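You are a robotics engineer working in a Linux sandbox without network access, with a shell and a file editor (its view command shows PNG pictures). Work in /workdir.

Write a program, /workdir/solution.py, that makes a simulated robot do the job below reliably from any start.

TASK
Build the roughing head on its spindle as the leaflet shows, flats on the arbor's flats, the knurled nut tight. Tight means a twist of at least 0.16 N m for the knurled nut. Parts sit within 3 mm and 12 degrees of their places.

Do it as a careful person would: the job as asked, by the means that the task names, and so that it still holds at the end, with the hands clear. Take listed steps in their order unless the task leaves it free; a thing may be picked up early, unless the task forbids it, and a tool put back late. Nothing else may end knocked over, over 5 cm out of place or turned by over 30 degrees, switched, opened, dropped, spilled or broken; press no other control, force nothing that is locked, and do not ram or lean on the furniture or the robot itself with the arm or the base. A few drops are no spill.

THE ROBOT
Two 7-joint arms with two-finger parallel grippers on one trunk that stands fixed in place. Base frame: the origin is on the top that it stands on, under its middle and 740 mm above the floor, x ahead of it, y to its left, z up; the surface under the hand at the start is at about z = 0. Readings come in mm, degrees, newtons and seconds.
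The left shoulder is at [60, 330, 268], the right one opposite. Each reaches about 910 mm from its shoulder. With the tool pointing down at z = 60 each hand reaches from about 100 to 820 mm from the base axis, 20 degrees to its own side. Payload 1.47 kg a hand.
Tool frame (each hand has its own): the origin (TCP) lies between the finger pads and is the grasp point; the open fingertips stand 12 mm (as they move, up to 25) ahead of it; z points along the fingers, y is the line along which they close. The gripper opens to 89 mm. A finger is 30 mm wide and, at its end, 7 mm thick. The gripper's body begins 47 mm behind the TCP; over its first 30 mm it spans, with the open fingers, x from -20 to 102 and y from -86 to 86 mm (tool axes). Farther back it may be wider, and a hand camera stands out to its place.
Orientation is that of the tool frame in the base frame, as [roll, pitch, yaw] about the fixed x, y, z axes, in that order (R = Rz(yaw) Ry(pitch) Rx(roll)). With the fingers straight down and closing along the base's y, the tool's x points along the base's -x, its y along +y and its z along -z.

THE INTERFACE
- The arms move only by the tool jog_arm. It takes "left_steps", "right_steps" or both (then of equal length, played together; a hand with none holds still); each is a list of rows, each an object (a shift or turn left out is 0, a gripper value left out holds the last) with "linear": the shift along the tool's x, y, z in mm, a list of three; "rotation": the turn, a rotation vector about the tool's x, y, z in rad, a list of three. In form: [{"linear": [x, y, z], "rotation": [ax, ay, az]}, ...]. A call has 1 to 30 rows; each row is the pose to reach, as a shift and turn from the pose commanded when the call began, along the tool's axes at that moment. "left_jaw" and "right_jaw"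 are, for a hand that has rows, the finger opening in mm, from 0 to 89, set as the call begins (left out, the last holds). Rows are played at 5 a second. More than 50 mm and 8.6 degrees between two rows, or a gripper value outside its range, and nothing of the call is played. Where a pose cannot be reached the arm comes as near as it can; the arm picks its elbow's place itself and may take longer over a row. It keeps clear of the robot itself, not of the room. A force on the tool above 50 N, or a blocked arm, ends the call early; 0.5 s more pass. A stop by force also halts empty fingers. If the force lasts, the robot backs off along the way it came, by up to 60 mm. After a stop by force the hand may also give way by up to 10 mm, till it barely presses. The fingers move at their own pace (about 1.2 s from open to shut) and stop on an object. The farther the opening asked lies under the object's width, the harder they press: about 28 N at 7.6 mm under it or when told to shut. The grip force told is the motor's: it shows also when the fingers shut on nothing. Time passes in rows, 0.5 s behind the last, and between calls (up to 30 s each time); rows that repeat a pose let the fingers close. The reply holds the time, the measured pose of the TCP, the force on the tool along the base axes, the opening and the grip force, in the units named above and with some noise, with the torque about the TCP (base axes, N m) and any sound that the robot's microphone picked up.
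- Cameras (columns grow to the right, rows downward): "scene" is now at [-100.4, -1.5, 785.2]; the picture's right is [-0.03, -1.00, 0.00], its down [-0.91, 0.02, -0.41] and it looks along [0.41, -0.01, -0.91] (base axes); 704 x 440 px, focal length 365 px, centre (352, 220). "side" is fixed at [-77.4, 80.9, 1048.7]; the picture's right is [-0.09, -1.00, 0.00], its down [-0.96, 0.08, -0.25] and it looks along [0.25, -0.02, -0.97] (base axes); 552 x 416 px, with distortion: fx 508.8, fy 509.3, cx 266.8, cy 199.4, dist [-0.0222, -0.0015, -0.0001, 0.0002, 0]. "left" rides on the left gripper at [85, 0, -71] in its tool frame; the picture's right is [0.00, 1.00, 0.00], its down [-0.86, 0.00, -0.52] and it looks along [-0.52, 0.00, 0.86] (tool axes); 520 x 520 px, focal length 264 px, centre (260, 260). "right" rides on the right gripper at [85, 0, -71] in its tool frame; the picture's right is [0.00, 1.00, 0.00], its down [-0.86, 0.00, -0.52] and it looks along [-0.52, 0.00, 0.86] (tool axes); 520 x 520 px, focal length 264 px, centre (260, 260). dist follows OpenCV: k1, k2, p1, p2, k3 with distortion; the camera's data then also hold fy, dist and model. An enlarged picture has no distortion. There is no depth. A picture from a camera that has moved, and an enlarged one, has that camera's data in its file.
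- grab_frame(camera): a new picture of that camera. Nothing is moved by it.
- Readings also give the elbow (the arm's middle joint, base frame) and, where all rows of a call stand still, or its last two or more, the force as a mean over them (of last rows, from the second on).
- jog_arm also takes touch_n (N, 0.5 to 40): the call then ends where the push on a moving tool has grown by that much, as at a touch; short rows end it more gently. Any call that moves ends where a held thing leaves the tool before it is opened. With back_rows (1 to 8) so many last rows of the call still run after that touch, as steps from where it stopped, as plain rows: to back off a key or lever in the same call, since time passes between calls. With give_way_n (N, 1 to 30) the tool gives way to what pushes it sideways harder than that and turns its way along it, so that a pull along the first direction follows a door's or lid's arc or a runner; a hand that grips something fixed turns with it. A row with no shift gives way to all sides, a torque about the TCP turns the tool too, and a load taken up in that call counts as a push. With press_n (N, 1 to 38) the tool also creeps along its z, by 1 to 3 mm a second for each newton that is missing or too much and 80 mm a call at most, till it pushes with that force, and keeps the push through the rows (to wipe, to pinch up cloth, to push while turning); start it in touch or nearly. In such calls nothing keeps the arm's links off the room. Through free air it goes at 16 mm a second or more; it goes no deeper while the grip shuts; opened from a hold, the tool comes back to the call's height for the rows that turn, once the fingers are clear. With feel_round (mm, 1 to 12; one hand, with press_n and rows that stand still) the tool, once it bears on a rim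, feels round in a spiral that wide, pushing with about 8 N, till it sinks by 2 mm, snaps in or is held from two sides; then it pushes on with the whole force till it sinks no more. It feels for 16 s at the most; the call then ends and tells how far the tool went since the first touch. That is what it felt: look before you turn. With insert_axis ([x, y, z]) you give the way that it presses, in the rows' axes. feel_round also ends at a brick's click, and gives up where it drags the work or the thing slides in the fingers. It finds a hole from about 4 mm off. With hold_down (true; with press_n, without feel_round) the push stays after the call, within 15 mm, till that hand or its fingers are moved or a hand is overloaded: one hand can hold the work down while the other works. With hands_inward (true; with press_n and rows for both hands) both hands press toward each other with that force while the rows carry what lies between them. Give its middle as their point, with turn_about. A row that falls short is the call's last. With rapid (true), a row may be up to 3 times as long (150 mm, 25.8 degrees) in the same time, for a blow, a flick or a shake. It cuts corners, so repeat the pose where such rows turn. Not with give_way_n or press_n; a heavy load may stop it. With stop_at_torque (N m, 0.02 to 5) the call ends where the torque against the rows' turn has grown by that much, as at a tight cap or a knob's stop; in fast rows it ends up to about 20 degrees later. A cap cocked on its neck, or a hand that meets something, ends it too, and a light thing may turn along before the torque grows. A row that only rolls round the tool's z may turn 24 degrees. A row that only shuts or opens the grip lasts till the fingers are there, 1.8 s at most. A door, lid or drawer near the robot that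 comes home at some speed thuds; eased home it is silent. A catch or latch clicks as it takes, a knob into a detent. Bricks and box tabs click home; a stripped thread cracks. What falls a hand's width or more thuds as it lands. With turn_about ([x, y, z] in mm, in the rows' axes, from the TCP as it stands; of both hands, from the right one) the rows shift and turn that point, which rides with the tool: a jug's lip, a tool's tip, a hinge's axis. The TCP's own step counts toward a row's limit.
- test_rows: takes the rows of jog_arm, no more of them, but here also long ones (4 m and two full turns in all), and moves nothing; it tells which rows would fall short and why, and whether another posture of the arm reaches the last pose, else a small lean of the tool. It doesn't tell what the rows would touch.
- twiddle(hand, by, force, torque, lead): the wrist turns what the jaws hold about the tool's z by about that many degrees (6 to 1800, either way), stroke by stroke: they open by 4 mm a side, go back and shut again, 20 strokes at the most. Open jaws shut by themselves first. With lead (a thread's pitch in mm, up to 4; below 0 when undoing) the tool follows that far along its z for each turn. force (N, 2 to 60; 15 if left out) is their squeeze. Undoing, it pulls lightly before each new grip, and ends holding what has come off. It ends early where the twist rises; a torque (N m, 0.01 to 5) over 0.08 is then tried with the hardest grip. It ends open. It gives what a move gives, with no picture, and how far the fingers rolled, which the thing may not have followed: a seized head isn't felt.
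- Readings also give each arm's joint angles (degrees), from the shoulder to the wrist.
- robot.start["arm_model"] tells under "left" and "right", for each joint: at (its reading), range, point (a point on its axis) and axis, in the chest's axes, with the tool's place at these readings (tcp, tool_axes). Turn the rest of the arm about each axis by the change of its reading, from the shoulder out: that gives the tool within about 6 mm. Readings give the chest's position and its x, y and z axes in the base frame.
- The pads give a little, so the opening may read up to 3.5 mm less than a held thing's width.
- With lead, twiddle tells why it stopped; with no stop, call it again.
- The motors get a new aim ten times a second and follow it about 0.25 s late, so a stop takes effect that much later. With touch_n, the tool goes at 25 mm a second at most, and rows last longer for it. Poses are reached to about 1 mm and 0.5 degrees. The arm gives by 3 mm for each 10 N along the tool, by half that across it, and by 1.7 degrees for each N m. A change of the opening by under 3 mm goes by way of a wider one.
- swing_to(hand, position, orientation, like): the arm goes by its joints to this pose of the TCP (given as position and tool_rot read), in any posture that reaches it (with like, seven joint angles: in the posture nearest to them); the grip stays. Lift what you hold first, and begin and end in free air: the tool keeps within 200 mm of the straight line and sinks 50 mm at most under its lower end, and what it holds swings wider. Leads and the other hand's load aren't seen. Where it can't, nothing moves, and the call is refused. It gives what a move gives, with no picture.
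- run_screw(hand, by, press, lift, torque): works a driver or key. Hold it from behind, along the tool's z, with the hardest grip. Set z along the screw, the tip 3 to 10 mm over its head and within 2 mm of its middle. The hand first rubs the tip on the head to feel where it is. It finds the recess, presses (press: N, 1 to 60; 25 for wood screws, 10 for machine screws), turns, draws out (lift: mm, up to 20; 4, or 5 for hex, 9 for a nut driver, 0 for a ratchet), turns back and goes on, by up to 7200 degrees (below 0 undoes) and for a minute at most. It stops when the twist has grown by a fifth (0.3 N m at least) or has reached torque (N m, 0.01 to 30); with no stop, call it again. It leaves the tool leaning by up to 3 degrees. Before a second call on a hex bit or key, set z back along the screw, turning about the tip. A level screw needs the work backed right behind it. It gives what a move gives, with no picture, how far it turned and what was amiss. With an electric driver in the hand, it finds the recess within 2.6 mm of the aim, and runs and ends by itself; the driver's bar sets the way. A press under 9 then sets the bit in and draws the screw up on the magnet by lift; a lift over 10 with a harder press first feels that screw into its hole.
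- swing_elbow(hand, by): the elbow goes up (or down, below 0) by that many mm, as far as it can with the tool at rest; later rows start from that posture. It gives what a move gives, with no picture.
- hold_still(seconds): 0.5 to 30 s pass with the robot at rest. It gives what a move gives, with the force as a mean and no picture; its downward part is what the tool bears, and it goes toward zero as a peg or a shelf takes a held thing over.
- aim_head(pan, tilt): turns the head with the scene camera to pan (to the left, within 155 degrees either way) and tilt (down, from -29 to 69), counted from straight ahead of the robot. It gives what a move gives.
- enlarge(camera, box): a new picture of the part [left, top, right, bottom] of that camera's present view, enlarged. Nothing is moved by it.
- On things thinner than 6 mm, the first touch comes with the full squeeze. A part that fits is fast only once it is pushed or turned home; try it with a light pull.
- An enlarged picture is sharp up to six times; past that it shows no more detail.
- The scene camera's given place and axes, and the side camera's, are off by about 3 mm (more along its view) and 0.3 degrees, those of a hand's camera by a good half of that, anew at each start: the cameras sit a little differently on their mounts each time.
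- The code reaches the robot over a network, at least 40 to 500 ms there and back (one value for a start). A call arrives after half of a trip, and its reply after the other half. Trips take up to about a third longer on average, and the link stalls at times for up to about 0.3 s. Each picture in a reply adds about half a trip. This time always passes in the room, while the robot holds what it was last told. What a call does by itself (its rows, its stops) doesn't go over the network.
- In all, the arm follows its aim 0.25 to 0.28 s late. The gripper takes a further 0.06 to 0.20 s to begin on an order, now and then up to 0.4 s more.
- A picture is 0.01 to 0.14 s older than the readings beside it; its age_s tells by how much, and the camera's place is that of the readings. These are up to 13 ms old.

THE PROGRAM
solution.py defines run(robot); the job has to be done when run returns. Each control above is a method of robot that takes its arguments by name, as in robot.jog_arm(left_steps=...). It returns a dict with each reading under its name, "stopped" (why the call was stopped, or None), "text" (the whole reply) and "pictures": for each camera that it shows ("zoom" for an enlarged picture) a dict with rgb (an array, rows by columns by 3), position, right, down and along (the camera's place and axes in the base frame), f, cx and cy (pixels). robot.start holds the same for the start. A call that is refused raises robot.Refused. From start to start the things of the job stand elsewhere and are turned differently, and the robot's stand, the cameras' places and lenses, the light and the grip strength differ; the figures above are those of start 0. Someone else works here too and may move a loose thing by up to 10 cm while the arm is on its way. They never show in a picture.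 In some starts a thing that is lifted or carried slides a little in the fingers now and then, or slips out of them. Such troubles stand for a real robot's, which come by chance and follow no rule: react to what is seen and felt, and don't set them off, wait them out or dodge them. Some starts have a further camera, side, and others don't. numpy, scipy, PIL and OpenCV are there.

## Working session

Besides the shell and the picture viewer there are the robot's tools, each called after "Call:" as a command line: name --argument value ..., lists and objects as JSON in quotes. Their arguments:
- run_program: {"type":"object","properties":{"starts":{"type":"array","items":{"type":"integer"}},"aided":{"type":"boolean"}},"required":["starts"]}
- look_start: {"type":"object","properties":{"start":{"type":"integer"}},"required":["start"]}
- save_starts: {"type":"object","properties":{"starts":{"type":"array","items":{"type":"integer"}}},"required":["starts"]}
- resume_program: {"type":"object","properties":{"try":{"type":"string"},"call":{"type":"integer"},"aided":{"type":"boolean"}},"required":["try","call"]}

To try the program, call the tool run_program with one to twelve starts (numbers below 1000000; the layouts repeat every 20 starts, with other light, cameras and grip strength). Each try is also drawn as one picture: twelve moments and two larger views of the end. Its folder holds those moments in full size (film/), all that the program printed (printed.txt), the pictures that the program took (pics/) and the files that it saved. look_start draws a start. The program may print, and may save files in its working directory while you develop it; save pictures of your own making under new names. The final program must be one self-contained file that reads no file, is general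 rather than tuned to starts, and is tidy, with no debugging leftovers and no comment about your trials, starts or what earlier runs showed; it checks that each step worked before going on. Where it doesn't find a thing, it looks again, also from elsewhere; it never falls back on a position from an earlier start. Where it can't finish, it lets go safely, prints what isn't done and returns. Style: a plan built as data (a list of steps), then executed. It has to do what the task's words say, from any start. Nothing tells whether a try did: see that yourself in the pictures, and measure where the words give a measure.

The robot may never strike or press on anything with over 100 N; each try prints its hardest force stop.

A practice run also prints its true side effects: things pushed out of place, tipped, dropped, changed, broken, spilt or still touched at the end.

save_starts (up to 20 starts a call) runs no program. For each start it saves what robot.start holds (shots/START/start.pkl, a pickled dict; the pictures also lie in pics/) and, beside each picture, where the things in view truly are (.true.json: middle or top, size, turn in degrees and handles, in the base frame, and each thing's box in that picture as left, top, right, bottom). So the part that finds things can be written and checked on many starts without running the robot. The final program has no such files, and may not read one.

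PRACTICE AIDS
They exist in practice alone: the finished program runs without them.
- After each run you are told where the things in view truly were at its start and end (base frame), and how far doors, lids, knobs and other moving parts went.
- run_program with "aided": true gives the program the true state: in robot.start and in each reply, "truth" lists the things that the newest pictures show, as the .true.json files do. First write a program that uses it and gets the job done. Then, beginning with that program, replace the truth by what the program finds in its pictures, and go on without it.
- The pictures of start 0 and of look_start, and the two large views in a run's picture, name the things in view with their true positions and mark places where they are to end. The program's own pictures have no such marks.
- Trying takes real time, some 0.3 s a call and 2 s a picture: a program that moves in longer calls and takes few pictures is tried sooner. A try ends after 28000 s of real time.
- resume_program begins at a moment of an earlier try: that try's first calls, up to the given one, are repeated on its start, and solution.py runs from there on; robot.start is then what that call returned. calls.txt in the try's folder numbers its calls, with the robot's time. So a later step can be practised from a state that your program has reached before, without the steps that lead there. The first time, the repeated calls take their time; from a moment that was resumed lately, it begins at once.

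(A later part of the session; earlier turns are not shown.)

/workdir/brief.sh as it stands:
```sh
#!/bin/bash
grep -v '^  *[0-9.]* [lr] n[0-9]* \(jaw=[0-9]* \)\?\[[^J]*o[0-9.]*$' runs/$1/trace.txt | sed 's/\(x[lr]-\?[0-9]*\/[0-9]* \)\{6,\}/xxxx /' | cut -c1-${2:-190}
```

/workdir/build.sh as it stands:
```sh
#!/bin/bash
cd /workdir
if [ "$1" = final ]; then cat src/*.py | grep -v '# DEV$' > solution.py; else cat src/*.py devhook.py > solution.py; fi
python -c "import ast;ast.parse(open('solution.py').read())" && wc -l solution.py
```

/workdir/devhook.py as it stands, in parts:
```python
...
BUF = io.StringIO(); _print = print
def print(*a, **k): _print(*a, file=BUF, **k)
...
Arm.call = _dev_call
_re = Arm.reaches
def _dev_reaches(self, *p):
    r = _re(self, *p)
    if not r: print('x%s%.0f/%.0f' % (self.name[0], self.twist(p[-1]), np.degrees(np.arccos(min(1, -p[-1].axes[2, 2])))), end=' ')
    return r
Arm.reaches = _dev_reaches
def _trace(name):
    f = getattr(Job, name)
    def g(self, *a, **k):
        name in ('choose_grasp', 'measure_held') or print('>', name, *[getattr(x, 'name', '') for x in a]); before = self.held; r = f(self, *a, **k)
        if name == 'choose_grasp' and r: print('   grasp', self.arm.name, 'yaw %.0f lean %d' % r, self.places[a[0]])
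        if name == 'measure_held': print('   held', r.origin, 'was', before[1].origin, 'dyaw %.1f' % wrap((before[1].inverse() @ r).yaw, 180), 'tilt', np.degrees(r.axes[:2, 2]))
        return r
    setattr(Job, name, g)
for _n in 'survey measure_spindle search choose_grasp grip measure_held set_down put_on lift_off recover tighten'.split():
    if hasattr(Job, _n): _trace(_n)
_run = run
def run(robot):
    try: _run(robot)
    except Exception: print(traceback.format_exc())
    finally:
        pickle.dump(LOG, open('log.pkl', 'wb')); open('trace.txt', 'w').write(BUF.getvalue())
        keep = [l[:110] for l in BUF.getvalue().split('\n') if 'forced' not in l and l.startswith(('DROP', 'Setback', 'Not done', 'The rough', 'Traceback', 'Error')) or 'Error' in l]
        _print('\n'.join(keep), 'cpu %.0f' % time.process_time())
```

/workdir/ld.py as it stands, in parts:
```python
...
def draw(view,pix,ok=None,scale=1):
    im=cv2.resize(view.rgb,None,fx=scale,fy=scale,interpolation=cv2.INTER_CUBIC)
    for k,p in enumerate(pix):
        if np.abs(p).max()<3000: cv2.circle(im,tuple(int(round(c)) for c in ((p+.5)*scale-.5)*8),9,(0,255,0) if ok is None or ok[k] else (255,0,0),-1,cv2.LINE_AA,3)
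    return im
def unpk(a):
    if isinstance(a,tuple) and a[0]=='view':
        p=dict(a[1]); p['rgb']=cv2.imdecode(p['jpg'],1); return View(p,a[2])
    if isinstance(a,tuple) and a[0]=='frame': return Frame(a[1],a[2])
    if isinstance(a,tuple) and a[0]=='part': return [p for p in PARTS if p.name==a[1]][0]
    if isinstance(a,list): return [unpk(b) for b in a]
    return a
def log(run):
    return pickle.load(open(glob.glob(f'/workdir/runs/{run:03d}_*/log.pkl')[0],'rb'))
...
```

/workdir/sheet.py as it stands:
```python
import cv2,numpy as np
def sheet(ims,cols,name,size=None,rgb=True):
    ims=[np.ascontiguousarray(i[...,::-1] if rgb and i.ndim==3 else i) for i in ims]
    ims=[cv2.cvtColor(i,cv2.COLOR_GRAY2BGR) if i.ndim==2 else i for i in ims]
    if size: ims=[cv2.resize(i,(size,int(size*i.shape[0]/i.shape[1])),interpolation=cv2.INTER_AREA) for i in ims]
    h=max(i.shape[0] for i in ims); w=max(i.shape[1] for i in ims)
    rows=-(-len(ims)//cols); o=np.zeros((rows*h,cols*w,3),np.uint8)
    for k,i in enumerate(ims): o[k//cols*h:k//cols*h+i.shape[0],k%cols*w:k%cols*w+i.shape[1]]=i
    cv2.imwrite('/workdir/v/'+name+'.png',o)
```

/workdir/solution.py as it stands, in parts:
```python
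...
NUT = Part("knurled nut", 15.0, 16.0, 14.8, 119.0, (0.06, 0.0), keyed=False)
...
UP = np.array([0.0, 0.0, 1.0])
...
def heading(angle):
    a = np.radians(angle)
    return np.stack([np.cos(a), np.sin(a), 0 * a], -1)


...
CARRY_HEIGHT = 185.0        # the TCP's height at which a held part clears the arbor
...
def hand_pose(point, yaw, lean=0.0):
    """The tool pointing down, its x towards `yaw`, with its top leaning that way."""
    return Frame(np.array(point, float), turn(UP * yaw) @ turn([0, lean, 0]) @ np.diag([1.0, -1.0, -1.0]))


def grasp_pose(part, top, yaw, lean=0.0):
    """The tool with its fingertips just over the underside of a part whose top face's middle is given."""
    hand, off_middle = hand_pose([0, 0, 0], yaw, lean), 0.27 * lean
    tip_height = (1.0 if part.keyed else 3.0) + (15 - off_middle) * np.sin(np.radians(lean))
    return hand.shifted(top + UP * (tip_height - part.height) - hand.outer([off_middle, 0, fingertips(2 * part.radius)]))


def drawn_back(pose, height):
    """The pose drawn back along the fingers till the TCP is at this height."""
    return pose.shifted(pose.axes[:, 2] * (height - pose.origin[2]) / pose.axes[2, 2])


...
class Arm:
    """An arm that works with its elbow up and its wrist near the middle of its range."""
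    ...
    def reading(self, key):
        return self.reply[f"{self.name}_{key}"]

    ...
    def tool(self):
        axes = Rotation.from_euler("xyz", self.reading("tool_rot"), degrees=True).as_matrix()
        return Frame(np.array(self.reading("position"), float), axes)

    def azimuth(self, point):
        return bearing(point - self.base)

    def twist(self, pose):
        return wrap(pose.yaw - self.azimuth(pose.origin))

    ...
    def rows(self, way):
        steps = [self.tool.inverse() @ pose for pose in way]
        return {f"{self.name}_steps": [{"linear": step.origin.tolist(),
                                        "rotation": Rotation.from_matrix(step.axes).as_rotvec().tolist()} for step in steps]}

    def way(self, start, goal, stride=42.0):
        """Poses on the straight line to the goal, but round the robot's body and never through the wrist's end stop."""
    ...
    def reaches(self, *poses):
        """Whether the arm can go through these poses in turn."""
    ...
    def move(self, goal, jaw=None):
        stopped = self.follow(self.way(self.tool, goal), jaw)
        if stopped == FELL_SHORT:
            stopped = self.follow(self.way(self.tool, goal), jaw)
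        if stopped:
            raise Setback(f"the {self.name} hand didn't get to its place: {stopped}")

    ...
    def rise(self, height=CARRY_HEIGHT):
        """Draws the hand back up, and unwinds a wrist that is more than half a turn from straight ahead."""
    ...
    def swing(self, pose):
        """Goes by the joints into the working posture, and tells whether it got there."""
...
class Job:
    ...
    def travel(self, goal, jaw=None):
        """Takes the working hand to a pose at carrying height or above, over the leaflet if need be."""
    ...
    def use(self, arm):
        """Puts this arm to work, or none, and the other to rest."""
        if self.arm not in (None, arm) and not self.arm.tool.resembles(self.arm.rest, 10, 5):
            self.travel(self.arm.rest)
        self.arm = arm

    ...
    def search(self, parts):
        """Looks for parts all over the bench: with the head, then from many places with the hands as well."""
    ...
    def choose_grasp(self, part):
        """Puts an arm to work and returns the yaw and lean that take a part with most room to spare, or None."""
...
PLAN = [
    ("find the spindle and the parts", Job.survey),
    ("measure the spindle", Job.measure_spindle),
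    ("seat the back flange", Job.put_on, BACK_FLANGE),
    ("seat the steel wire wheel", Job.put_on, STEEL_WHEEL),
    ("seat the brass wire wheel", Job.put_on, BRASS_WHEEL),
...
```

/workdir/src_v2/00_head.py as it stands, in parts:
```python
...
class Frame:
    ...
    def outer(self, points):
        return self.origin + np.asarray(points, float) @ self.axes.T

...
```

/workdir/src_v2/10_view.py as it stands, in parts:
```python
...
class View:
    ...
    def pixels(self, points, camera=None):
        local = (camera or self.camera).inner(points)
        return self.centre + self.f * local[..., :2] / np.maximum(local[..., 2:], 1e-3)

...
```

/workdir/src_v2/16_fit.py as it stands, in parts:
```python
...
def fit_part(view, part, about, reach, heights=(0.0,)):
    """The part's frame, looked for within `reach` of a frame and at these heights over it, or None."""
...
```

View /workdir/v/a.png

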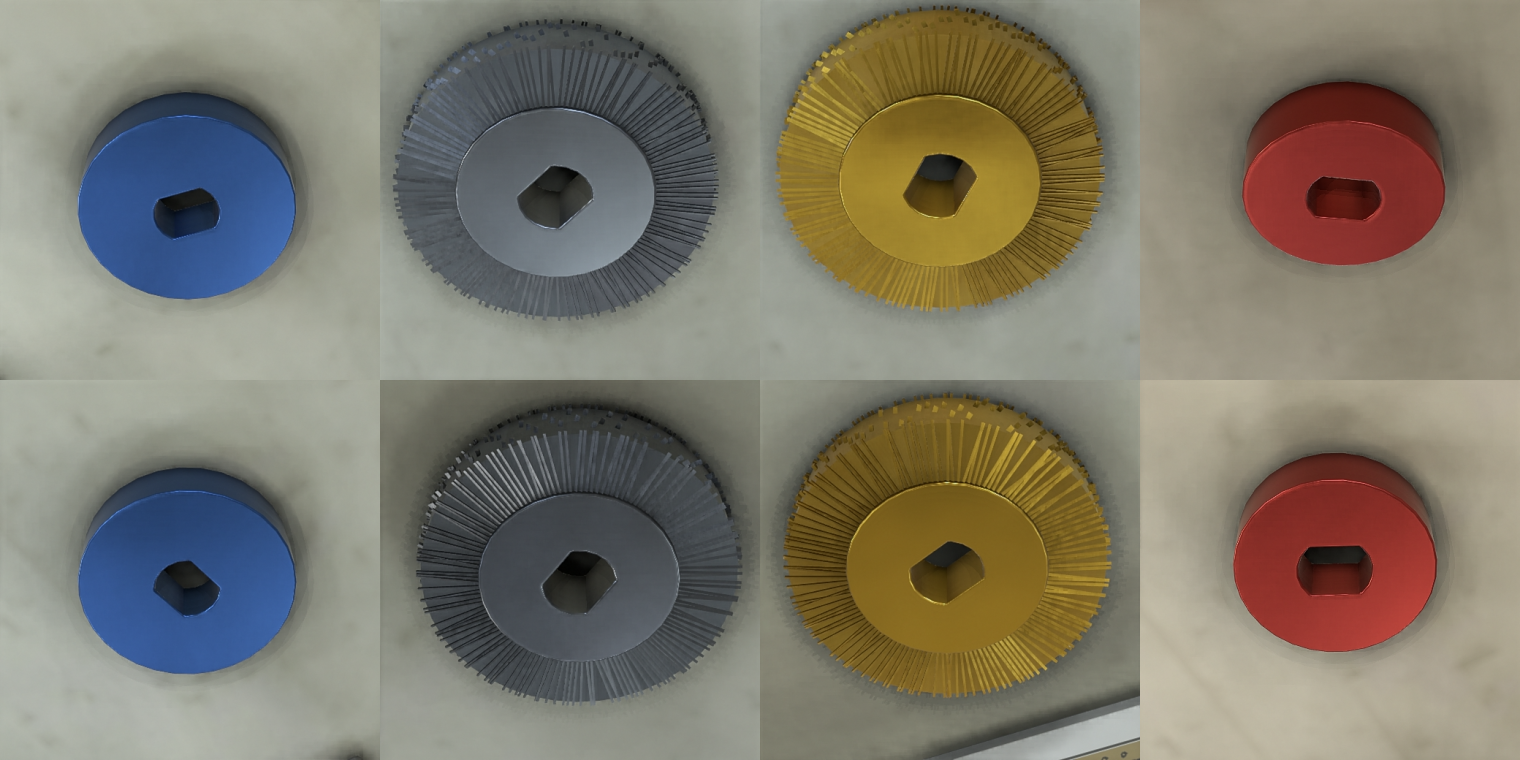

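View /workdir/v/leafs.png

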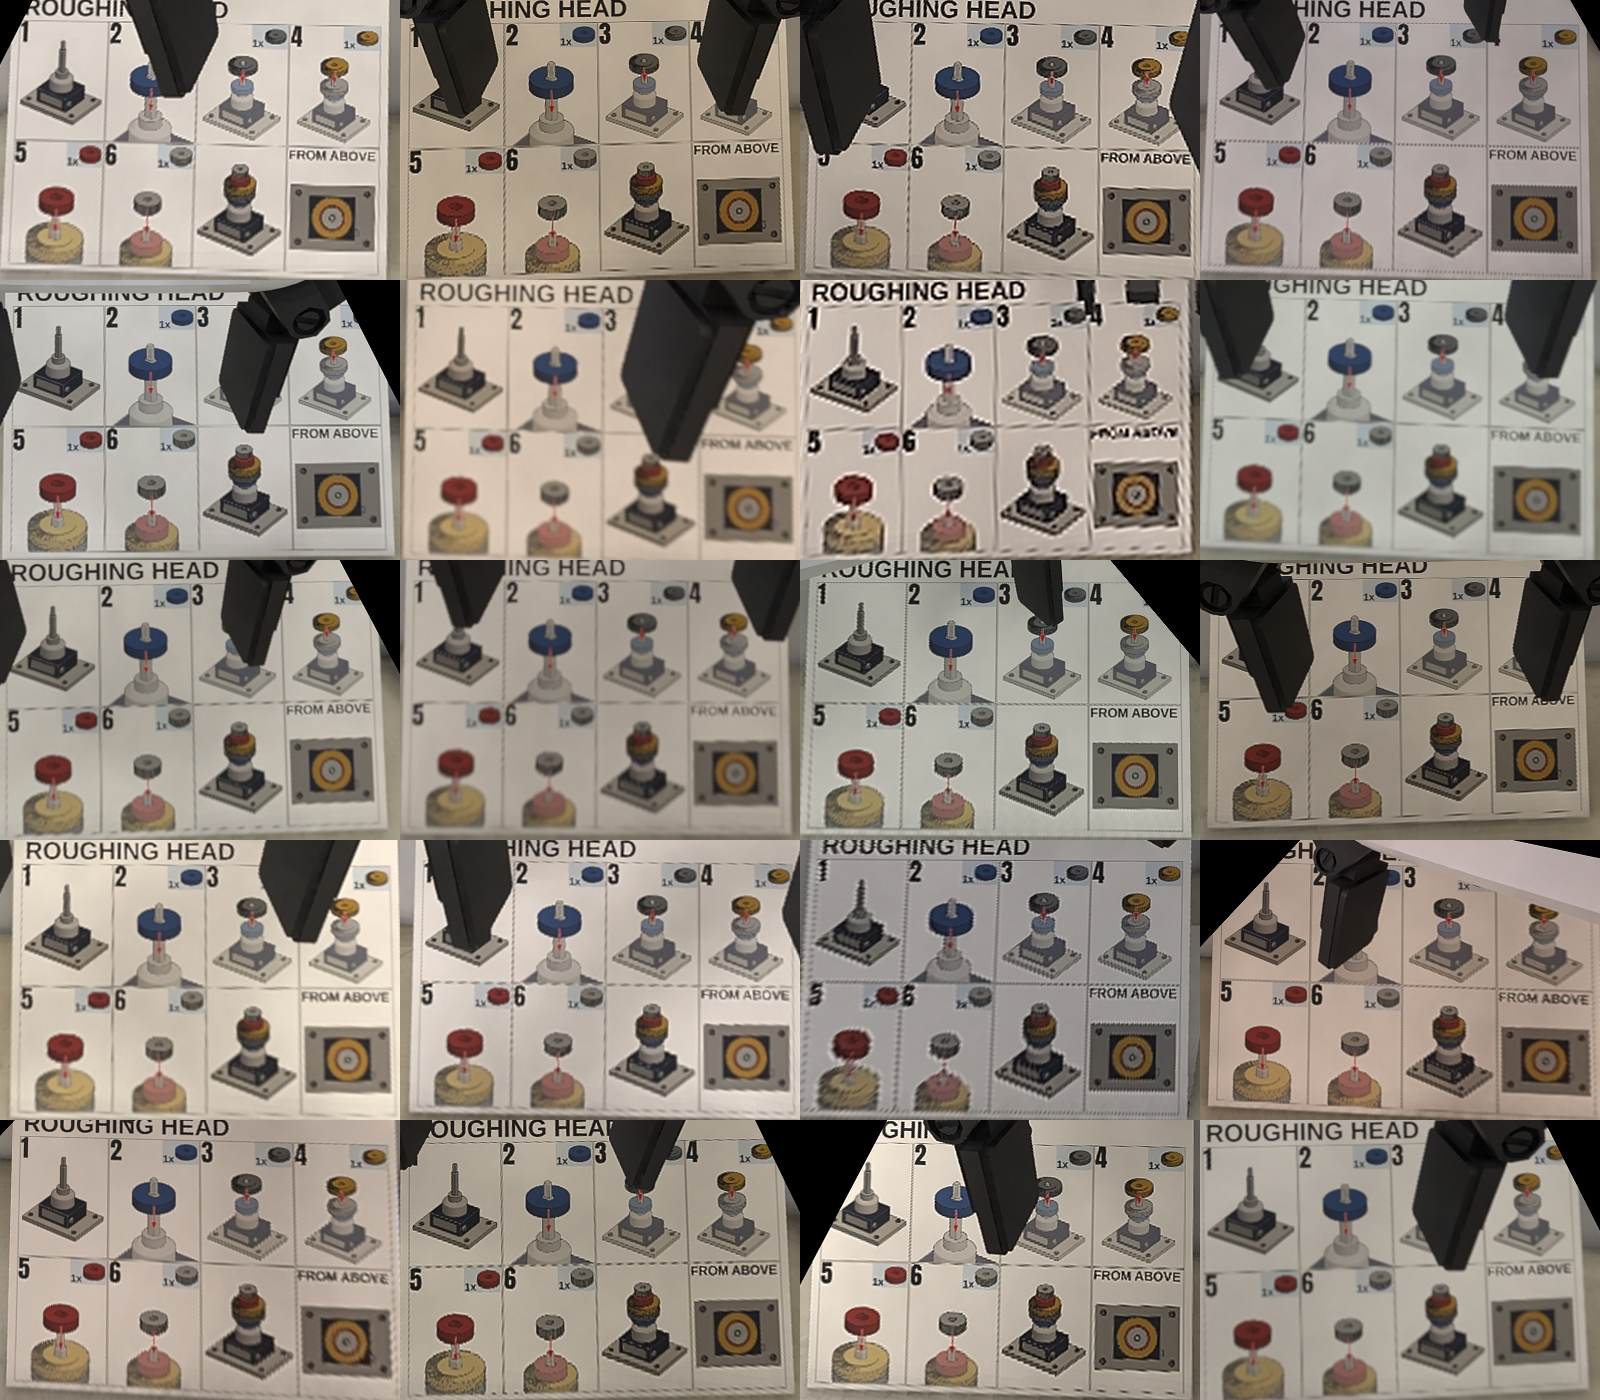

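```bash
cd /workdir && cat exp_drop.py && python - <<'E'
s=open('devhook.py').read()
old=s[s.index("_re = Arm.reaches"):s.index("Arm.reaches = _dev_reaches")]
new='''_re = Arm.reaches
WHY = []
def _dev_reaches(self, *p):
    tr = self.robot.test_rows; got = []
    class R:
        Refused = self.robot.Refused
        def test_rows(_, **a):
            try: r = tr(**a)
            except R.Refused as e: got.append('REFUSED %s' % e); raise
            got.append(r['text']); return r
    robot, self.robot = self.robot, R()
    try: r = _re(self, *p)
    finally: self.robot = robot
    if not r:
        print('x%s%.0f/%.0f' % (self.name[0], self.twist(p[-1]), np.degrees(np.arccos(min(1, -p[-1].axes[2, 2])))), end=' ')
        WHY.append('%.1f %s from %s tw%.0f J%s to %s tw%.0f: %s' % (self.reply['time'], self.name, self.tool.origin.round(), self.twist(self.tool), self.reading('joint angles'), p[-1].origin.round(), self.twist(p[-1]), got))
    return r
'''
s=s.replace(old,new).replace("open('trace.txt', 'w').write(BUF.getvalue())","open('trace.txt', 'w').write(BUF.getvalue()); open('why.txt', 'w').write('\\n'.join(WHY))")
open('devhook.py','w').write(s)
E
./build.sh; echo "ATTEMPTS = 2" >> solution.py
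```

```text
_mh = Job.measure_held; _dropped = set()
def _drop(self):
    part = self.held[0]; arm = self.arm
    if part not in _dropped:
        _dropped.add(part)
        rng = np.random.default_rng(int(abs(sum(self.robot.start['left_ft_force']) * 1000) + abs(self.robot.start['left_position'][1]) * 10) + PARTS.index(part) + SEED)
        r, a = rng.choice(RADII), rng.uniform(0, 360)
        arm.move(arm.tool.shifted(r * heading(a))); arm.set_jaw(2 * part.radius + 10); arm.set_jaw(2 * part.radius - 12)
        rep = self.robot.grab_frame(camera='scene'); rep2 = self.robot.grab_frame(camera=arm.name)
        def things(t): return t['things'] if isinstance(t, dict) else t
        T = {t['name']: t for q in (rep, rep2) for t in things(q.get('truth', []))}; t = T.get(part.name)
        print('DROP', part.name[:5], 'r%d a%d' % (r, a), t and (self.spindle.inner(t['centre']).round(), t['tilt']))
        raise Setback('forced')
    return _mh(self)
Job.measure_held = _drop
del PLAN[-2]
1307 solution.py
```

Call:
run_program --starts '[100]'

```text
start 100: the program ran to its end; ended at 450 s after 202 calls; force stops 0; side effects: none; picture: runs/021_start100/film.png
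truly, at the start (base frame, mm): back flange middle [139.0, 224.0, 6.0], turned -109.0 degrees; steel wire wheel middle [299.0, 47.0, 7.0], turned -162.0 degrees; brass wire wheel middle [275.0, 293.0, 7.0], turned -64.0 degrees; front flange middle [51.0, -160.0, 6.0], turned 101.0 degrees; knurled nut middle [166.0, -123.0, 8.0], turned 132.0 degrees; leaflet middle [497.0, 119.0, 133.0], turned -91.0 degrees
truly, at the end (base frame, mm): back flange middle [190.0, 101.0, 76.0], turned -89.0 degrees; steel wire wheel middle [190.0, 100.0, 88.0], turned -90.0 degrees; brass wire wheel middle [190.0, 100.0, 101.0], turned -90.0 degrees; front flange middle [190.0, 99.0, 113.0], turned 86.0 degrees; knurled nut middle [190.0, 100.0, 127.0], turned -150.0 degrees
Setback: the part slipped out of the fingers
Setback: the part slipped out of the fingers
The roughing head is built and its nut is tight. cpu 54
```

```bash
cd /workdir && cat > exp_pocket.py <<'E'

def _probe(self):
    for spot in SPOTS:
        self.places[NUT] = np.array([*spot, 16.0]); self.tried_grasps.clear()
        try:
            choice = self.choose_grasp(NUT); arm = self.arm
            if not choice:
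                print('DROP', spot, 'no grasp'); continue
            g = grasp_pose(NUT, self.places[NUT], *choice)
            self.travel(drawn_back(g, CARRY_HEIGHT), 50); arm.move(drawn_back(g, 60)); J = arm.reading('joint angles'); arm.rise()
            ok = [int(arm.reaches(hand_pose(self.spindle.origin + UP * 185, arm.azimuth(self.spindle.origin) + t))) for t in (-90, -45, 0, 45, 90)]
            print('DROP', spot, arm.name, 'tw%.0f lean %d' % (arm.twist(g), choice[1]), np.round(J).astype(int), ok)
            self.use(None)
        except (Setback, self.robot.Refused) as e:
            print('DROP', spot, 'FAIL', e); self.arm.swing(self.arm.rest)
PLAN[1:] = [('probe', _probe)]
ATTEMPTS = 1
E
./build.sh; cat exp_pocket.py >> solution.py; echo "SPOTS = [(-40,-160),(0,-130),(-90,-130),(-110,-250),(-100,-60),(60,-220),(-40,160),(20,110),(-100,100),(90,30),(150,300),(-100,420)]" >> solution.py
```

```text
1307 solution.py
```

Call:
run_program --starts '[102]'

```text
start 102: the program ran to its end; ended at 189 s after 194 calls; force stops 0; side effects: none; picture: runs/022_start102/film.png
truly, at the start (base frame, mm): back flange middle [373.0, -53.0, 6.0], turned -94.0 degrees; steel wire wheel middle [342.0, -282.0, 7.0], turned -32.0 degrees; brass wire wheel middle [164.0, -134.0, 7.0], turned 104.0 degrees; front flange middle [283.0, -492.0, 6.0], turned -8.0 degrees; knurled nut middle [386.0, -464.0, 8.0], turned -155.0 degrees; leaflet middle [570.0, -42.0, 133.0], turned -86.0 degrees
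truly, at the end (base frame, mm): back flange middle [373.0, -53.0, 6.0], turned -94.0 degrees; steel wire wheel middle [342.0, -282.0, 7.0], turned -32.0 degrees; brass wire wheel middle [164.0, -134.0, 7.0], turned 104.0 degrees; front flange middle [283.0, -492.0, 6.0], turned -8.0 degrees; knurled nut middle [386.0, -464.0, 8.0], turned -155.0 degrees
DROP (-40, -160) FAIL row 10 steps farther than a row can; nothing moved
DROP (-90, -130) FAIL row 10 steps farther than a row can; nothing moved
DROP (-100, -60) FAIL row 15 steps farther than a row can; nothing moved
DROP (60, -220) right tw-29 lean 32 [ 11 -48  72 166  45  82 -26] [1, 1, 1, 1, 1]
DROP (-40, 160) right tw0 lean 0 [ 64  26  40 120 -24  42  17] [1, 1, 1, 1, 1]
DROP (20, 110) right tw0 lean 8 [ 56  21  40 124 -18  49  13] [1, 1, 1, 1, 1]
DROP (-100, 100) FAIL row 10 steps farther than a row can; nothing moved
DROP (90, 30) right tw-69 lean 32 [ 38  15  30 133  22  56  38] [1, 1, 1, 1, 1]
DROP (150, 300) left tw0 lean 32 [-34 -38  60 169  30  72 -27] [1, 1, 1, 1, 1]
The roughing head is built and its nut is tight. cpu 47
```

```bash
cd /workdir && cut -c1-170 runs/022_start102/trace.txt | sed -n 8,60p; cut -c1-420 runs/022_start102/why.txt | head -12
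```

```text
   SIGHT#1 knurl 1.34 [ 388. -462.]
xr40/8    grasp right yaw 170 lean 8 [ -40. -160.   16.]
DROP (-40, -160) FAIL row 10 steps farther than a row can; nothing moved
  32.6 r swing n0 [277.8 -641.1 479.6] tw-0 F[0 -1 0] T0.01 o88.8
xl30/0 xl-10/0 xl-20/0 xl-10/8 xl-20/8 xl20/0 xl0/0 xl-30/8 xl10/0 xl0/8    grasp right yaw 207 lean 32 [   0. -130.   16.]
  41.5 r n24 jaw=50 [-151.5 -282.4 280.6] tw49 e[0.2 0.2 2.8] F[0 0 1] T0.00 o49.8
  43.0 r n5 jaw=50 [-94.1 -175.1 186.5] tw72 e[-3.5 0.5 1.5] F[0 2 1] T-0.02 o49.8
  44.4 r n4 [-20.3 -144.7 58.3] tw94 e[0.5 -4.2 -1.7] F[0 1 0] T-0.02 o49.8
  45.8 r n4 [-90.6 -180.9 187.4] tw72 e[0.2 -0.2 2.4] F[0 0 -1] T0.01 o49.8
xr-90/0 xr-45/0 xr0/0 xr45/0 xr90/0 DROP (0, -130) right tw98 lean 32 [-148  -74  -76  168  -77  109   -8] [0, 0, 0, 0, 0]
  51.7 r n24 [171.6 -512.6 381. ] tw23 e[-0.9 3.4 -2.4] F[0 0 0] T-0.03 o49.8
  53.4 r n5 [275.5 -638.7 479.6] tw0 e[-2.6 2.6 -0.4] F[1 -1 1] T0.04 o49.8
xr-20/0 xr-30/0 xr-10/0    grasp right yaw 177 lean 0 [ -90. -130.   16.]
DROP (-90, -130) FAIL row 10 steps farther than a row can; nothing moved
  56.9 r swing n0 [278.1 -640.9 480. ] tw-0 F[0 0 1] T-0.01 o49.8
   grasp right yaw 155 lean 8 [-110. -250.   16.]
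  64.2 r n24 jaw=50 [-153.3 -307.5 241. ] tw-0 e[-1.9 -1.4 -0.8] F[1 0 0] T-0.04 o49.8
  65.5 r n3 jaw=50 [-130.1 -243.2 184.4] tw-1 e[0.8 -3.1 -0.6] F[0 -1 0] T0.02 o49.8
  66.8 r n3 [-116.2 -248.1 58.9] tw-0 e[-1.2 -0.5 -1.1] F[1 1 0] T-0.02 o49.8
  68.1 r n4 [-132.2 -239.3 185.3] tw0 e[0.2 0.5 0.3] F[0 0 0] T-0.01 o49.8
xr-90/0 xr-45/0 xr0/0 xr45/0 xr90/0 DROP (-110, -250) right tw0 lean 8 [-159  -50  -60  172  -49   60   35] [0, 0, 0, 0, 0]
  74.0 r n24 [200.4 -565.6 427.3] tw0 e[0.3 -0.7 3.3] F[0 0 -1] T0.02 o49.8
  75.2 r n3 [278. -642.2 478. ] tw0 e[-0.1 -0.9 -2. ] F[0 0 0] T-0.01 o49.8
xr70/0 xr110/0 xl-20/8 xl-10/8 xl-30/8 xl-40/8 xl-50/8 xl-60/8 xl-10/14 xr70/8 xr80/8 xl-20/14 xl0/14 xr90/8 xl-30/14 xl-40/14 xr100/8 xr110/8 xl-50/14 xl-60/14 xl0/20 xr
DROP (-100, -60) FAIL row 15 steps farther than a row can; nothing moved
  81.2 r swing n0 [278.1 -641. 479.8] tw-0 F[1 0 0] T-0.01 o49.8
   grasp right yaw 60 lean 32 [  60. -220.   16.]
  88.1 r n22 jaw=50 [110.9 -131.1 184.1] tw-16 e[0.3 1. -0.9] F[0 0 0] T0.01 o49.8
  89.8 r n4 [69.7 -200.9 57.3] tw-26 e[-1.9 -1.1 -2.7] F[-1 0 1] T0.02 o49.8
  91.2 r n4 [109.2 -135.5 187.6] tw-16 e[-1.1 -2.9 2.6] F[0 0 -2] T-0.05 o49.8
DROP (60, -220) right tw-29 lean 32 [ 11 -48  72 166  45  82 -26] [1, 1, 1, 1, 1]
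  96.7 r n22 [280.3 -636.4 482.8] tw-1 e[2.2 4.9 2.8] F[0 0 0] T0.04 o49.8
  97.4 r n1 [278.3 -641.3 479.6] tw0 e[0.2 -0. -0.4] F[0 0 0] T0.02 o49.8
   grasp right yaw 102 lean 0 [-40. 160.  16.]
  105.0 r n24 jaw=50 [96.6 -113.5 304.2] tw0 e[0.2 -0.5 0.6] F[0 0 0] T0.01 o49.8
  109.7 r n13 jaw=50 [-37.8 159.9 188. ] tw0 e[2.2 -0.1 3. ] F[0 0 0] T0.00 o49.8
  111.0 r n4 [-41.7 161.4 61.7] tw-0 e[-1.7 1.4 1.7] F[0 0 0] T0.01 o49.8
  112.3 r n3 [-42. 158.5 181.4] tw-0 e[-0.9 -3.2 -3.6] F[0 0 -1] T0.00 o49.8
DROP (-40, 160) right tw0 lean 0 [ 64  26  40 120 -24  42  17] [1, 1, 1, 1, 1]
  118.2 r n24 [275.7 -292.7 359.5] tw-1 e[-1.4 1. 1.2] F[0 0 0] T0.03 o49.8
  122.1 r n13 [275.8 -639.1 481.2] tw-0 e[-2.3 2.2 1.2] F[-1 0 0] T0.01 o49.8
   grasp right yaw 95 lean 8 [ 20. 110.  16.]
  130.3 r n24 jaw=50 [112.2 -106.3 269.5] tw1 e[3.5 -2.8 0.1] F[0 1 0] T-0.02 o49.8
  132.6 r n8 jaw=50 [16.9 134.4 183.2] tw0 e[-1. 1.3 -1.8] F[0 0 0] T-0.04 o49.8
  133.8 r n3 [19.4 117.5 61.7] tw-0 e[-0.1 1.9 1.7] F[0 1 0] T-0.01 o49.8
  134.9 r n3 [16.9 132.6 187.5] tw-0 e[-1.2 -2.4 2.5] F[0 1 0] T0.00 o49.8
DROP (20, 110) right tw0 lean 8 [ 56  21  40 124 -18  49  13] [1, 1, 1, 1, 1]
  140.7 r n24 [267.8 -401.8 377.9] tw-1 e[0.7 2.7 -1.9] F[0 -1 1] T-0.01 o49.8
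  143.6 r n8 [275.3 -644.4 482.8] tw1 e[-2.8 -3.1 2.8] F[-1 0 0] T-0.02 o49.8
xr0/0 xr-10/0 xr10/0 xr20/0 xr30/0 xr40/0 xr50/0 xr60/0 xr-20/0 xr70/0 xr-30/0 xr-110/0 xr80/0 xr-100/0 xl-70/0 xl-80/0 xr0/8 xl-90/0 xr-10/8 xr10/8 xr-20/8 xr20/8 xl-100
DROP (-100, 100) FAIL row 10 steps farther than a row can; nothing moved
  149.5 l swing n0 [277.7 641.2 479.5] tw-0 F[0 1 0] T0.04 o88.6
   grasp right yaw 15 lean 32 [90. 30. 16.]
21.1 right from [ 278. -641.  479.] tw0 J[-27.4, -13.0, -22.1, 87.2, -4.8, 104.7, 4.8] to [ -41. -160.   30.] tw40: ["right hand would fall short: row 23, 24, 25, 26, 27, 28, 29, 30 (row 23: the arm would meet the robot's body; short by 4.0 mm and 48.0 degrees; another posture of the arm reaches the last pose)"]
17.6 left from [278. 641. 480.] tw0 J[-77.6, -12.3, 18.3, 86.9, 3.9, 104.9, -3.7] to [   0. -130.   28.] tw30: ['left hand would fall short: row 25, 26, 27, 28, 29, 30 (row 25: the arm would meet the other arm; short by 18.0 mm and 2.0 degrees; another posture of the arm reaches the last pose)']
17.6 left from [278. 641. 480.] tw0 J[-77.6, -12.3, 18.3, 86.9, 3.9, 104.9, -3.7] to [   0. -130.   28.] tw-10: ['left hand would fall short: row 24, 25, 26, 27, 28, 29, 30 (row 24: the arm would meet the other arm; short by 5.0 mm and 0.0 degrees; another posture of the arm reaches the last pose)']
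17.6 left from [278. 641. 480.] tw0 J[-77.6, -12.3, 18.3, 86.9, 3.9, 104.9, -3.7] to [   0. -130.   28.] tw-20: ["left hand would fall short: row 25, 26, 29, 30 (row 25: the arm would meet the robot's body; short by 38.0 mm and 4.0 degrees; another posture of the arm reaches the last pose)"]
17.6 left from [278. 641. 480.] tw0 J[-77.6, -12.3, 18.3, 86.9, 3.9, 104.9, -3.7] to [  -0. -131.   30.] tw-10: ['left hand would fall short: row 24, 25, 26, 27, 28, 29, 30 (row 24: the arm would meet the other arm; short by 7.0 mm and 1.0 degrees; another posture of the arm reaches the last pose)']
17.6 left from [278. 641. 480.] tw0 J[-77.6, -12.3, 18.3, 86.9, 3.9, 104.9, -3.7] to [  -1. -131.   30.] tw-20: ["left hand would fall short: row 24, 25, 26, 27, 28, 29, 30 (row 24: the arm would meet the robot's body; short by 15.0 mm and 2.0 degrees; another posture of the arm reaches the last pose)"]
17.6 left from [278. 641. 480.] tw0 J[-77.6, -12.3, 18.3, 86.9, 3.9, 104.9, -3.7] to [   0. -130.   28.] tw20: ['left hand would fall short: row 25, 26, 27, 28, 29, 30 (row 25: the arm would meet the other arm; short by 28.0 mm and 3.0 degrees; another posture of the arm reaches the last pose)']
17.6 left from [278. 641. 480.] tw0 J[-77.6, -12.3, 18.3, 86.9, 3.9, 104.9, -3.7] to [   0. -130.   28.] tw0: ['left hand would fall short: row 24, 25, 26, 27, 28, 29, 30 (row 24: the arm would meet the other arm; short by 6.0 mm and 1.0 degrees; another posture of the arm reaches the last pose)']
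17.6 left from [278. 641. 480.] tw0 J[-77.6, -12.3, 18.3, 86.9, 3.9, 104.9, -3.7] to [  -1. -131.   30.] tw-30: ['left hand would fall short: row 24, 25, 26, 27, 28, 29, 30 (row 24: the arm would meet the other arm; short by 21.0 mm and 2.0 degrees; another posture of the arm reaches the last pose)']
17.6 left from [278. 641. 480.] tw0 J[-77.6, -12.3, 18.3, 86.9, 3.9, 104.9, -3.7] to [   0. -130.   28.] tw10: ['left hand would fall short: row 25, 26, 27, 28, 29, 30 (row 25: the arm would meet the other arm; short by 40.0 mm and 4.0 degrees; another posture of the arm reaches the last pose)']
17.6 left from [278. 641. 480.] tw0 J[-77.6, -12.3, 18.3, 86.9, 3.9, 104.9, -3.7] to [  -0. -131.   30.] tw0: ['left hand would fall short: row 25, 26, 27, 28, 29, 30 (row 25: the arm would meet the other arm; short by 75.0 mm and 8.0 degrees; another posture of the arm reaches the last pose)']
45.8 right from [ -91. -181.  187.] tw72 J[-128.8, -65.2, -54.4, 149.9, -48.2, 116.3, -0.3] to [ 292. -148.  185.] tw-90: ["right hand would fall short: row 8, 9, 10, 11, 12, 13, 14, 15, 16, 17, 18, 19, 20, 21, 22, 23, 24, 25, 26, 27, 28, 29, 30 (row 8: the arm would meet the robot's body; short by 3.0 mm and 2.0 degrees; another posture of the arm reaches the last pose)"]
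```

```bash
cd /workdir && cat > exp_gap.py <<'E'

def _probe(self):
    arm = self.arms[1]; self.use(arm)
    self.travel(hand_pose(arm.base + 300 * heading(30) + UP * 185, 30), 60)
    for z in (185, 300):
        for r in (130, 160, 190, 220):
            out = []
            for tw in range(-140, 141, 20):
                poses = [hand_pose(arm.base + r * heading(a) + UP * z, a + tw) for a in np.linspace(40, 170, 22)]
                first = arm.way(arm.tool, poses[0]); first = [first[k] for k in np.linspace(0, len(first) - 1, 8).round().astype(int)]
                t = self.robot.test_rows(**arm.rows(first + poses))['text']
                import re
                m = re.search(r'row (\d+): ([^;]*)', t)
                out.append('ok' if 'fall short' not in t else '%d%s' % (40 + (int(m[1]) - 9) * 130 / 21, 'b' if 'body' in m[2] else 'j' if 'joint' in m[2] else 's' if 'itself' in m[2] else '?'))
                if m and out[-1][-1] == '?': print(m[2])
            print('DROP', z, r, *['%4s' % o for o in out])
PLAN[1:] = [('probe', _probe)]
ATTEMPTS = 1
E
./build.sh; cat exp_gap.py >> solution.py
```

```text
1307 solution.py
```

Call:
run_program --starts '[102]'

```text
start 102: the program ran to its end; ended at 39 s after 128 calls; force stops 0; side effects: none; picture: runs/023_start102/film.png
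truly, at the start (base frame, mm): back flange middle [373.0, -53.0, 6.0], turned -94.0 degrees; steel wire wheel middle [342.0, -282.0, 7.0], turned -32.0 degrees; brass wire wheel middle [164.0, -134.0, 7.0], turned 104.0 degrees; front flange middle [283.0, -492.0, 6.0], turned -8.0 degrees; knurled nut middle [386.0, -464.0, 8.0], turned -155.0 degrees; leaflet middle [570.0, -42.0, 133.0], turned -86.0 degrees
truly, at the end (base frame, mm): back flange middle [373.0, -53.0, 6.0], turned -94.0 degrees; steel wire wheel middle [342.0, -282.0, 7.0], turned -32.0 degrees; brass wire wheel middle [164.0, -134.0, 7.0], turned 104.0 degrees; front flange middle [283.0, -492.0, 6.0], turned -8.0 degrees; knurled nut middle [386.0, -464.0, 8.0], turned -155.0 degrees; leaflet middle [570.0, -42.0, 133.0], turned -86.0 degrees
DROP 185 130  33b   ok  33b  33b   ok   ok   ok   ok   ok   ok 151b  33b  46b  95b  70b
DROP 185 160   ok   ok   ok   ok   ok   ok   ok   ok   ok   ok 151b 132b 114b  95b  70b
DROP 185 190   ok   ok   ok   ok   ok   ok   ok   ok   ok   ok 151b 132b 114b  95b  70b
DROP 185 220   ok   ok   ok   ok   ok   ok   ok 108b   ok   ok 151j 132j 114b   ok   ok
DROP 300 130   ok   ok   ok   ok   ok   ok   ok   ok   ok   ok 151b 132b 114b  95b   ok
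DROP 300 160   ok   ok   ok   ok   ok   ok   ok   ok   ok   ok 151b 132b 114b  95b   ok
DROP 300 190   ok   ok   ok   ok   ok   ok   ok   ok   ok   ok 151b 132b 126b   ok   ok
DROP 300 220   ok   ok   ok   ok   ok   ok   ok   ok   ok   ok   ok   ok   ok   ok   ok
The roughing head is built and its nut is tight. cpu 19
```

```bash
cd /workdir && python - <<'E'
import json,glob
for f in sorted(glob.glob('runs/019_start25/pics/*.true.json'))[-30:]:
    for t in json.load(open(f))['things']:
        if 'nut' in t['name']: print(f[-24:], t); break
    else: continue
    break
print(json.load(open('shots/0/pics/000_scene.true.json')).keys())
print({k:v for k,v in json.load(open('shots/0/pics/000_scene.true.json')).items() if k!='things'})
print(json.load(open('shots/0/pics/000_scene.true.json'))['things'][4])
E
ls runs/019_start25/pics | tail -5; cat runs/0*/trace.txt | grep 'FIT.*knurled' | awk '{for(i=1;i<=NF;i++) if($i=="met") print $(i+1)}' | sort -n | uniq -c | tr '\n' ';'; cat ed.py
```

```text
dict_keys(['time_s', 'things'])
{'time_s': 0.0}
{'name': 'knurled nut', 'centre': [166.0, -123.0, 8.0], 'size': [30.0, 30.0, 16.0], 'yaw': 132.0, 'tilt': 0, 'foot_top_z': [0.0, 16.0], 'box': [397, 246, 411, 260]}
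696_zoom.png
698_zoom.json
698_zoom.png
700_zoom.json
700_zoom.png
      3 0.15;      1 0.19;      2 0.21;      1 0.25;      2 0.29;      2 0.31;      1 0.33;      1 0.35;      2 0.42;      2 0.50;      1 0.56;      1 0.60;      1 0.62;      1 0.67;      2 0.71;      1 0.73;      3 0.75;      2 0.79;      3 0.81;      4 0.83;      1 0.85;      4 0.88;      3 0.90;      6 0.92;      7 0.94;     11 0.96;      9 0.98;      9 1.00;def sub(path, old, new, count=1):
    path='/workdir/src/'+path if path[0].isdigit() else path
    s=open(path).read(); assert old in s, (path, old[:60]); open(path,'w').write(s.replace(old,new,count))
def between(path, a, b, new):
    path='/workdir/src/'+path if path[0].isdigit() else path
    s=open(path).read(); i=s.index(a); j=s.index(b,i) if b else len(s); open(path,'w').write(s[:i]+new+s[j:])
```

```bash
cd /workdir && for r in 27 25; do echo "=== $r"; ./brief.sh 019_start$r 150 | awk '/^DROP/{n=NR} {a[NR]=$0} END{for(i=n;i<n+22;i++) print a[i]}'; done; grep SPINDLE runs/019_start27/trace.txt | cut -c1-100;  python - <<'E'
from ld import *
ims=[]
for r in (27,25,37,32):
    L=pickle.load(open(f'runs/019_start{r}/log.pkl','rb'))
    ks=[k for k,e in enumerate(L) if e[0]=='fit_part' and e[3] is None]
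    print(r,ks[:10])
    ims+= [unpk(L[k][1])[0].rgb for k in ks[:2]]
sheet(ims,4,'a',size=380)
E
```

```text
=== 27
DROP steel r50 a325 (array([  12., -115.,    7.]), 0)
Setback: forced
   SIGHT#19 steel 0.98 [403.7 -91.9] brass 0.21 [377.7  -1.9] front 1.07 [ 297.7 -241.9]
   SIGHT#20 knurl 0.32 [339.7 -47.9]
   grasp right yaw 155 lean 0 [403.7 -91.9  13. ]
   SIGHT#21 steel 0.93 [403.7 -89.9] brass 0.99 [375.7  12.1] front 0.01 [383.7  14.1]
   SIGHT#22 knurl 0.22 [ 399.7 -241.9]
   FIT#23 steel wire wheel None met 0.96 0.47 sup 1.38 [403.82 -89.14  12.87] yaw 149.6 tilt [-0.02 -0.04]
   SIGHT#24 steel 0.90 [403.7 -89.9] brass 1.03 [375.7  12.1] front 0.01 [383.7  14.1]
   SIGHT#25 knurl 0.28 [339.7 -47.9]
   grasp right yaw 155 lean 0 [403.7 -89.9  13. ]
   SIGHT#26 steel 0.84 [403.7 -89.9] brass 1.01 [375.7  10.1] front 0.01 [383.7  16.1]
   SIGHT#27 knurl 0.26 [339.7 -47.9]
   FIT#28 steel wire wheel None met 1.00 0.53 sup 1.44 [404.27 -89.09  12.39] yaw 157.1 tilt [-0.4  -0.23]
   SIGHT#29 steel 0.03 [417.7 -83.9] brass 1.00 [375.7  10.1] front 0.01 [383.7  14.1]
   SIGHT#30 knurl 0.22 [339.7 -45.9]
> search 
   SIGHT#31 steel 0.17 [392. 640.] brass 0.98 [374.  14.] front 0.98 [ 294. -244.]
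   SIGHT#32 knurl 0.66 [ 404. -264.]
   SIGHT#33 steel 0.57 [ 160. -600.] brass 8.49 [378.  12.] front 6.71 [ 296. -246.]
   SIGHT#34 knurl 3.65 [ 404. -262.]
   grasp right yaw -70 lean 0 [ 160. -600.   13.]
=== 25
DROP knurl r8 a311 (array([-66.,  48.,  13.]), 154)
Setback: forced
   SIGHT#52 knurl 0.58 [ 244.2 -173.2]
   grasp left yaw -120 lean 0 [ 244.2 -173.2   16. ]
   SIGHT#53 knurl 0.61 [ 246.2 -167.2]
   FIT#54 knurled nut None met 0.50 0.41 sup 1.14 [ 241.88 -168.13   16.94] yaw 0.1 tilt [ 0.71 -5.12]
   SIGHT#55 knurl 0.55 [ 246.2 -165.2]
   grasp left yaw -129 lean 0 [ 246.2 -165.2   16. ]
   SIGHT#56 knurl 0.54 [ 246.2 -167.2]
   FIT#57 knurled nut None met 0.50 0.16 sup 1.08 [ 242.47 -168.06   15.94] yaw 0.4 tilt [-2.61 -2.05]
   SIGHT#58 knurl 0.17 [ 244.2 -183.2]
   grasp right yaw -91 lean 0 [ 244.2 -183.2   16. ]
   SIGHT#59 knurl 0.31 [170.2 -65.2]
   grasp right yaw 37 lean 0 [170.2 -65.2  16. ]
   SIGHT#60 knurl 0.30 [ 40.2 -75.2]
xxxx    grasp left yaw -53 lean 14 [ 40.2 -75.2  16. ]
   SIGHT#61 knurl 0.28 [40.2 72.8]
xxxx    grasp right yaw 53 lean 14 [40.2 72.8 16. ]
   SIGHT#62 knurl 0.24 [ 44.2 -69.2]
xxxx    grasp left yaw -42 lean 20 [ 44.2 -69.2  16. ]
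   SIGHT#63 knurl 0.20 [-89.8  16.8]
xxxx    grasp left yaw -186 lean 32 [-89.8  16.8  16. ]
   SPINDLE#2 [ 288. -100.    0.] yaw 90.0 tilt [0. 0.] [ 289.5  -100.37   90.01    1.18    1.53    1
27 [23, 28]
25 [54, 57, 82, 85, 88]
37 [5]
32 [20, 25, 106, 111]
```

View /workdir/v/a.png

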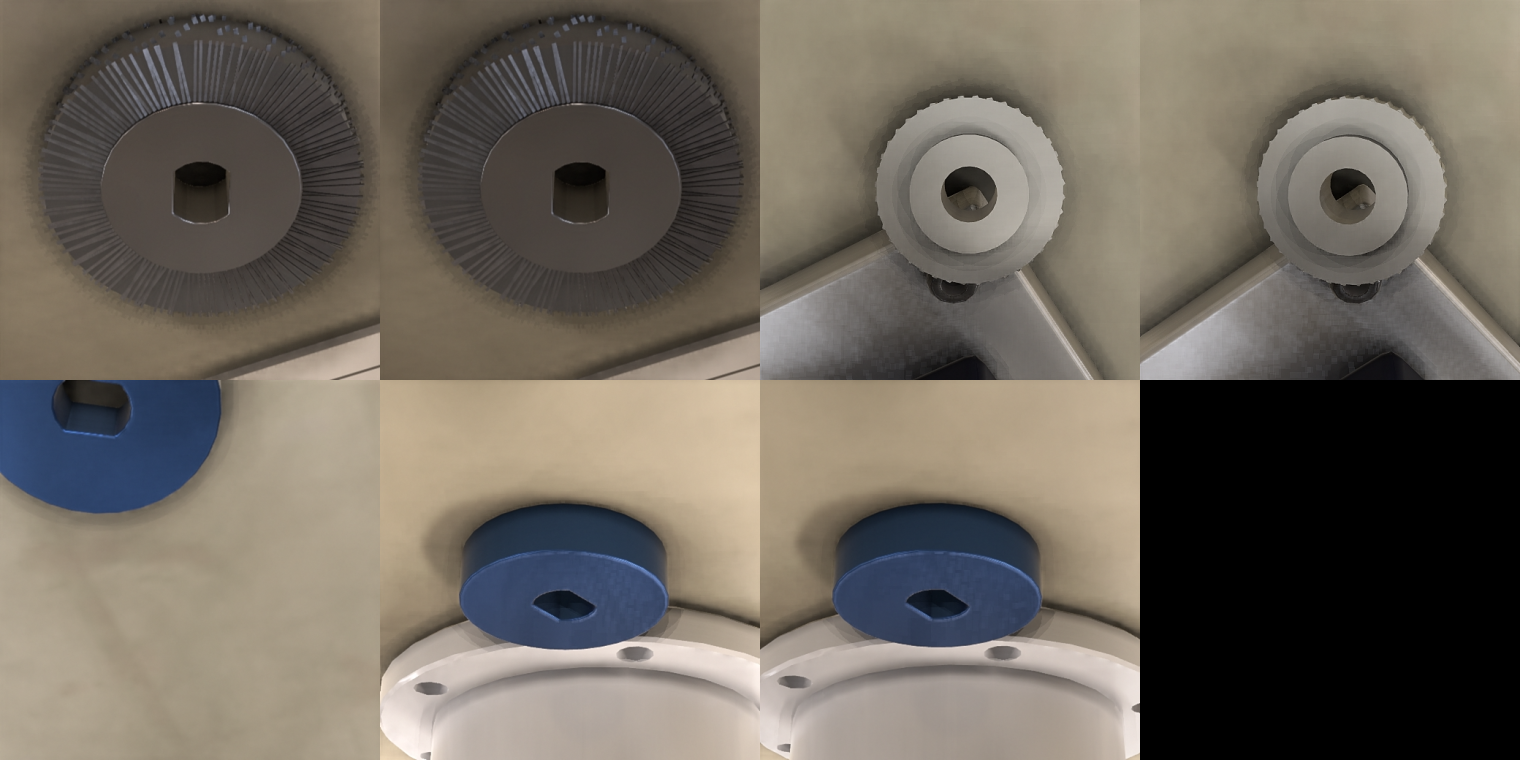

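```bash
cd /workdir && cat > t11.py <<'E'
from ld import *
def crop(e):
    a=unpk(e[1]); r=fit_part(*a,**e[2]); G,o,met,sup=fit_part.last
    v=a[0]; px=v.pixels(G.outer(o))[:,0]; im=draw(v,px,met,3)
    c=((v.pixels(G.origin)+.5)*3).astype(int); return im[c[1]-190:c[1]+190,c[0]-190:c[0]+190]
ims=[]
for r,k in ((27,23),(27,28),(22,34),(25,20),(25,30),(32,20),(39,54),(29,16)):
    ims.append(crop(pickle.load(open(f'runs/019_start{r}/log.pkl','rb'))[k]))
sheet(ims,4,'a')
E
python t11.py; cat runs/01[6-9]*/trace.txt | grep 'FIT.*\(wheel\|flange\)' | awk '{for(i=1;i<=NF;i++) if($i=="met") print $2, int($(i+2)*10)/10}' | sort | uniq -c | tr '\n' ';'
```

```text
      1 back 0;      3 back 0.2;      1 back 0.3;      2 back 0.4;      4 back 0.6;      5 back 0.7;     13 back 0.8;     23 back 0.9;     25 back 1;      4 brass 0.5;      9 brass 0.6;      6 brass 0.7;     22 brass 0.8;     23 brass 0.9;      5 brass 1;      1 front 0.3;      2 front 0.6;     11 front 0.7;     24 front 0.8;     20 front 0.9;     12 front 1;      1 steel 0;      1 steel 0.4;      1 steel 0.5;      9 steel 0.6;     15 steel 0.7;     14 steel 0.8;     23 steel 0.9;      6 steel 1;
```

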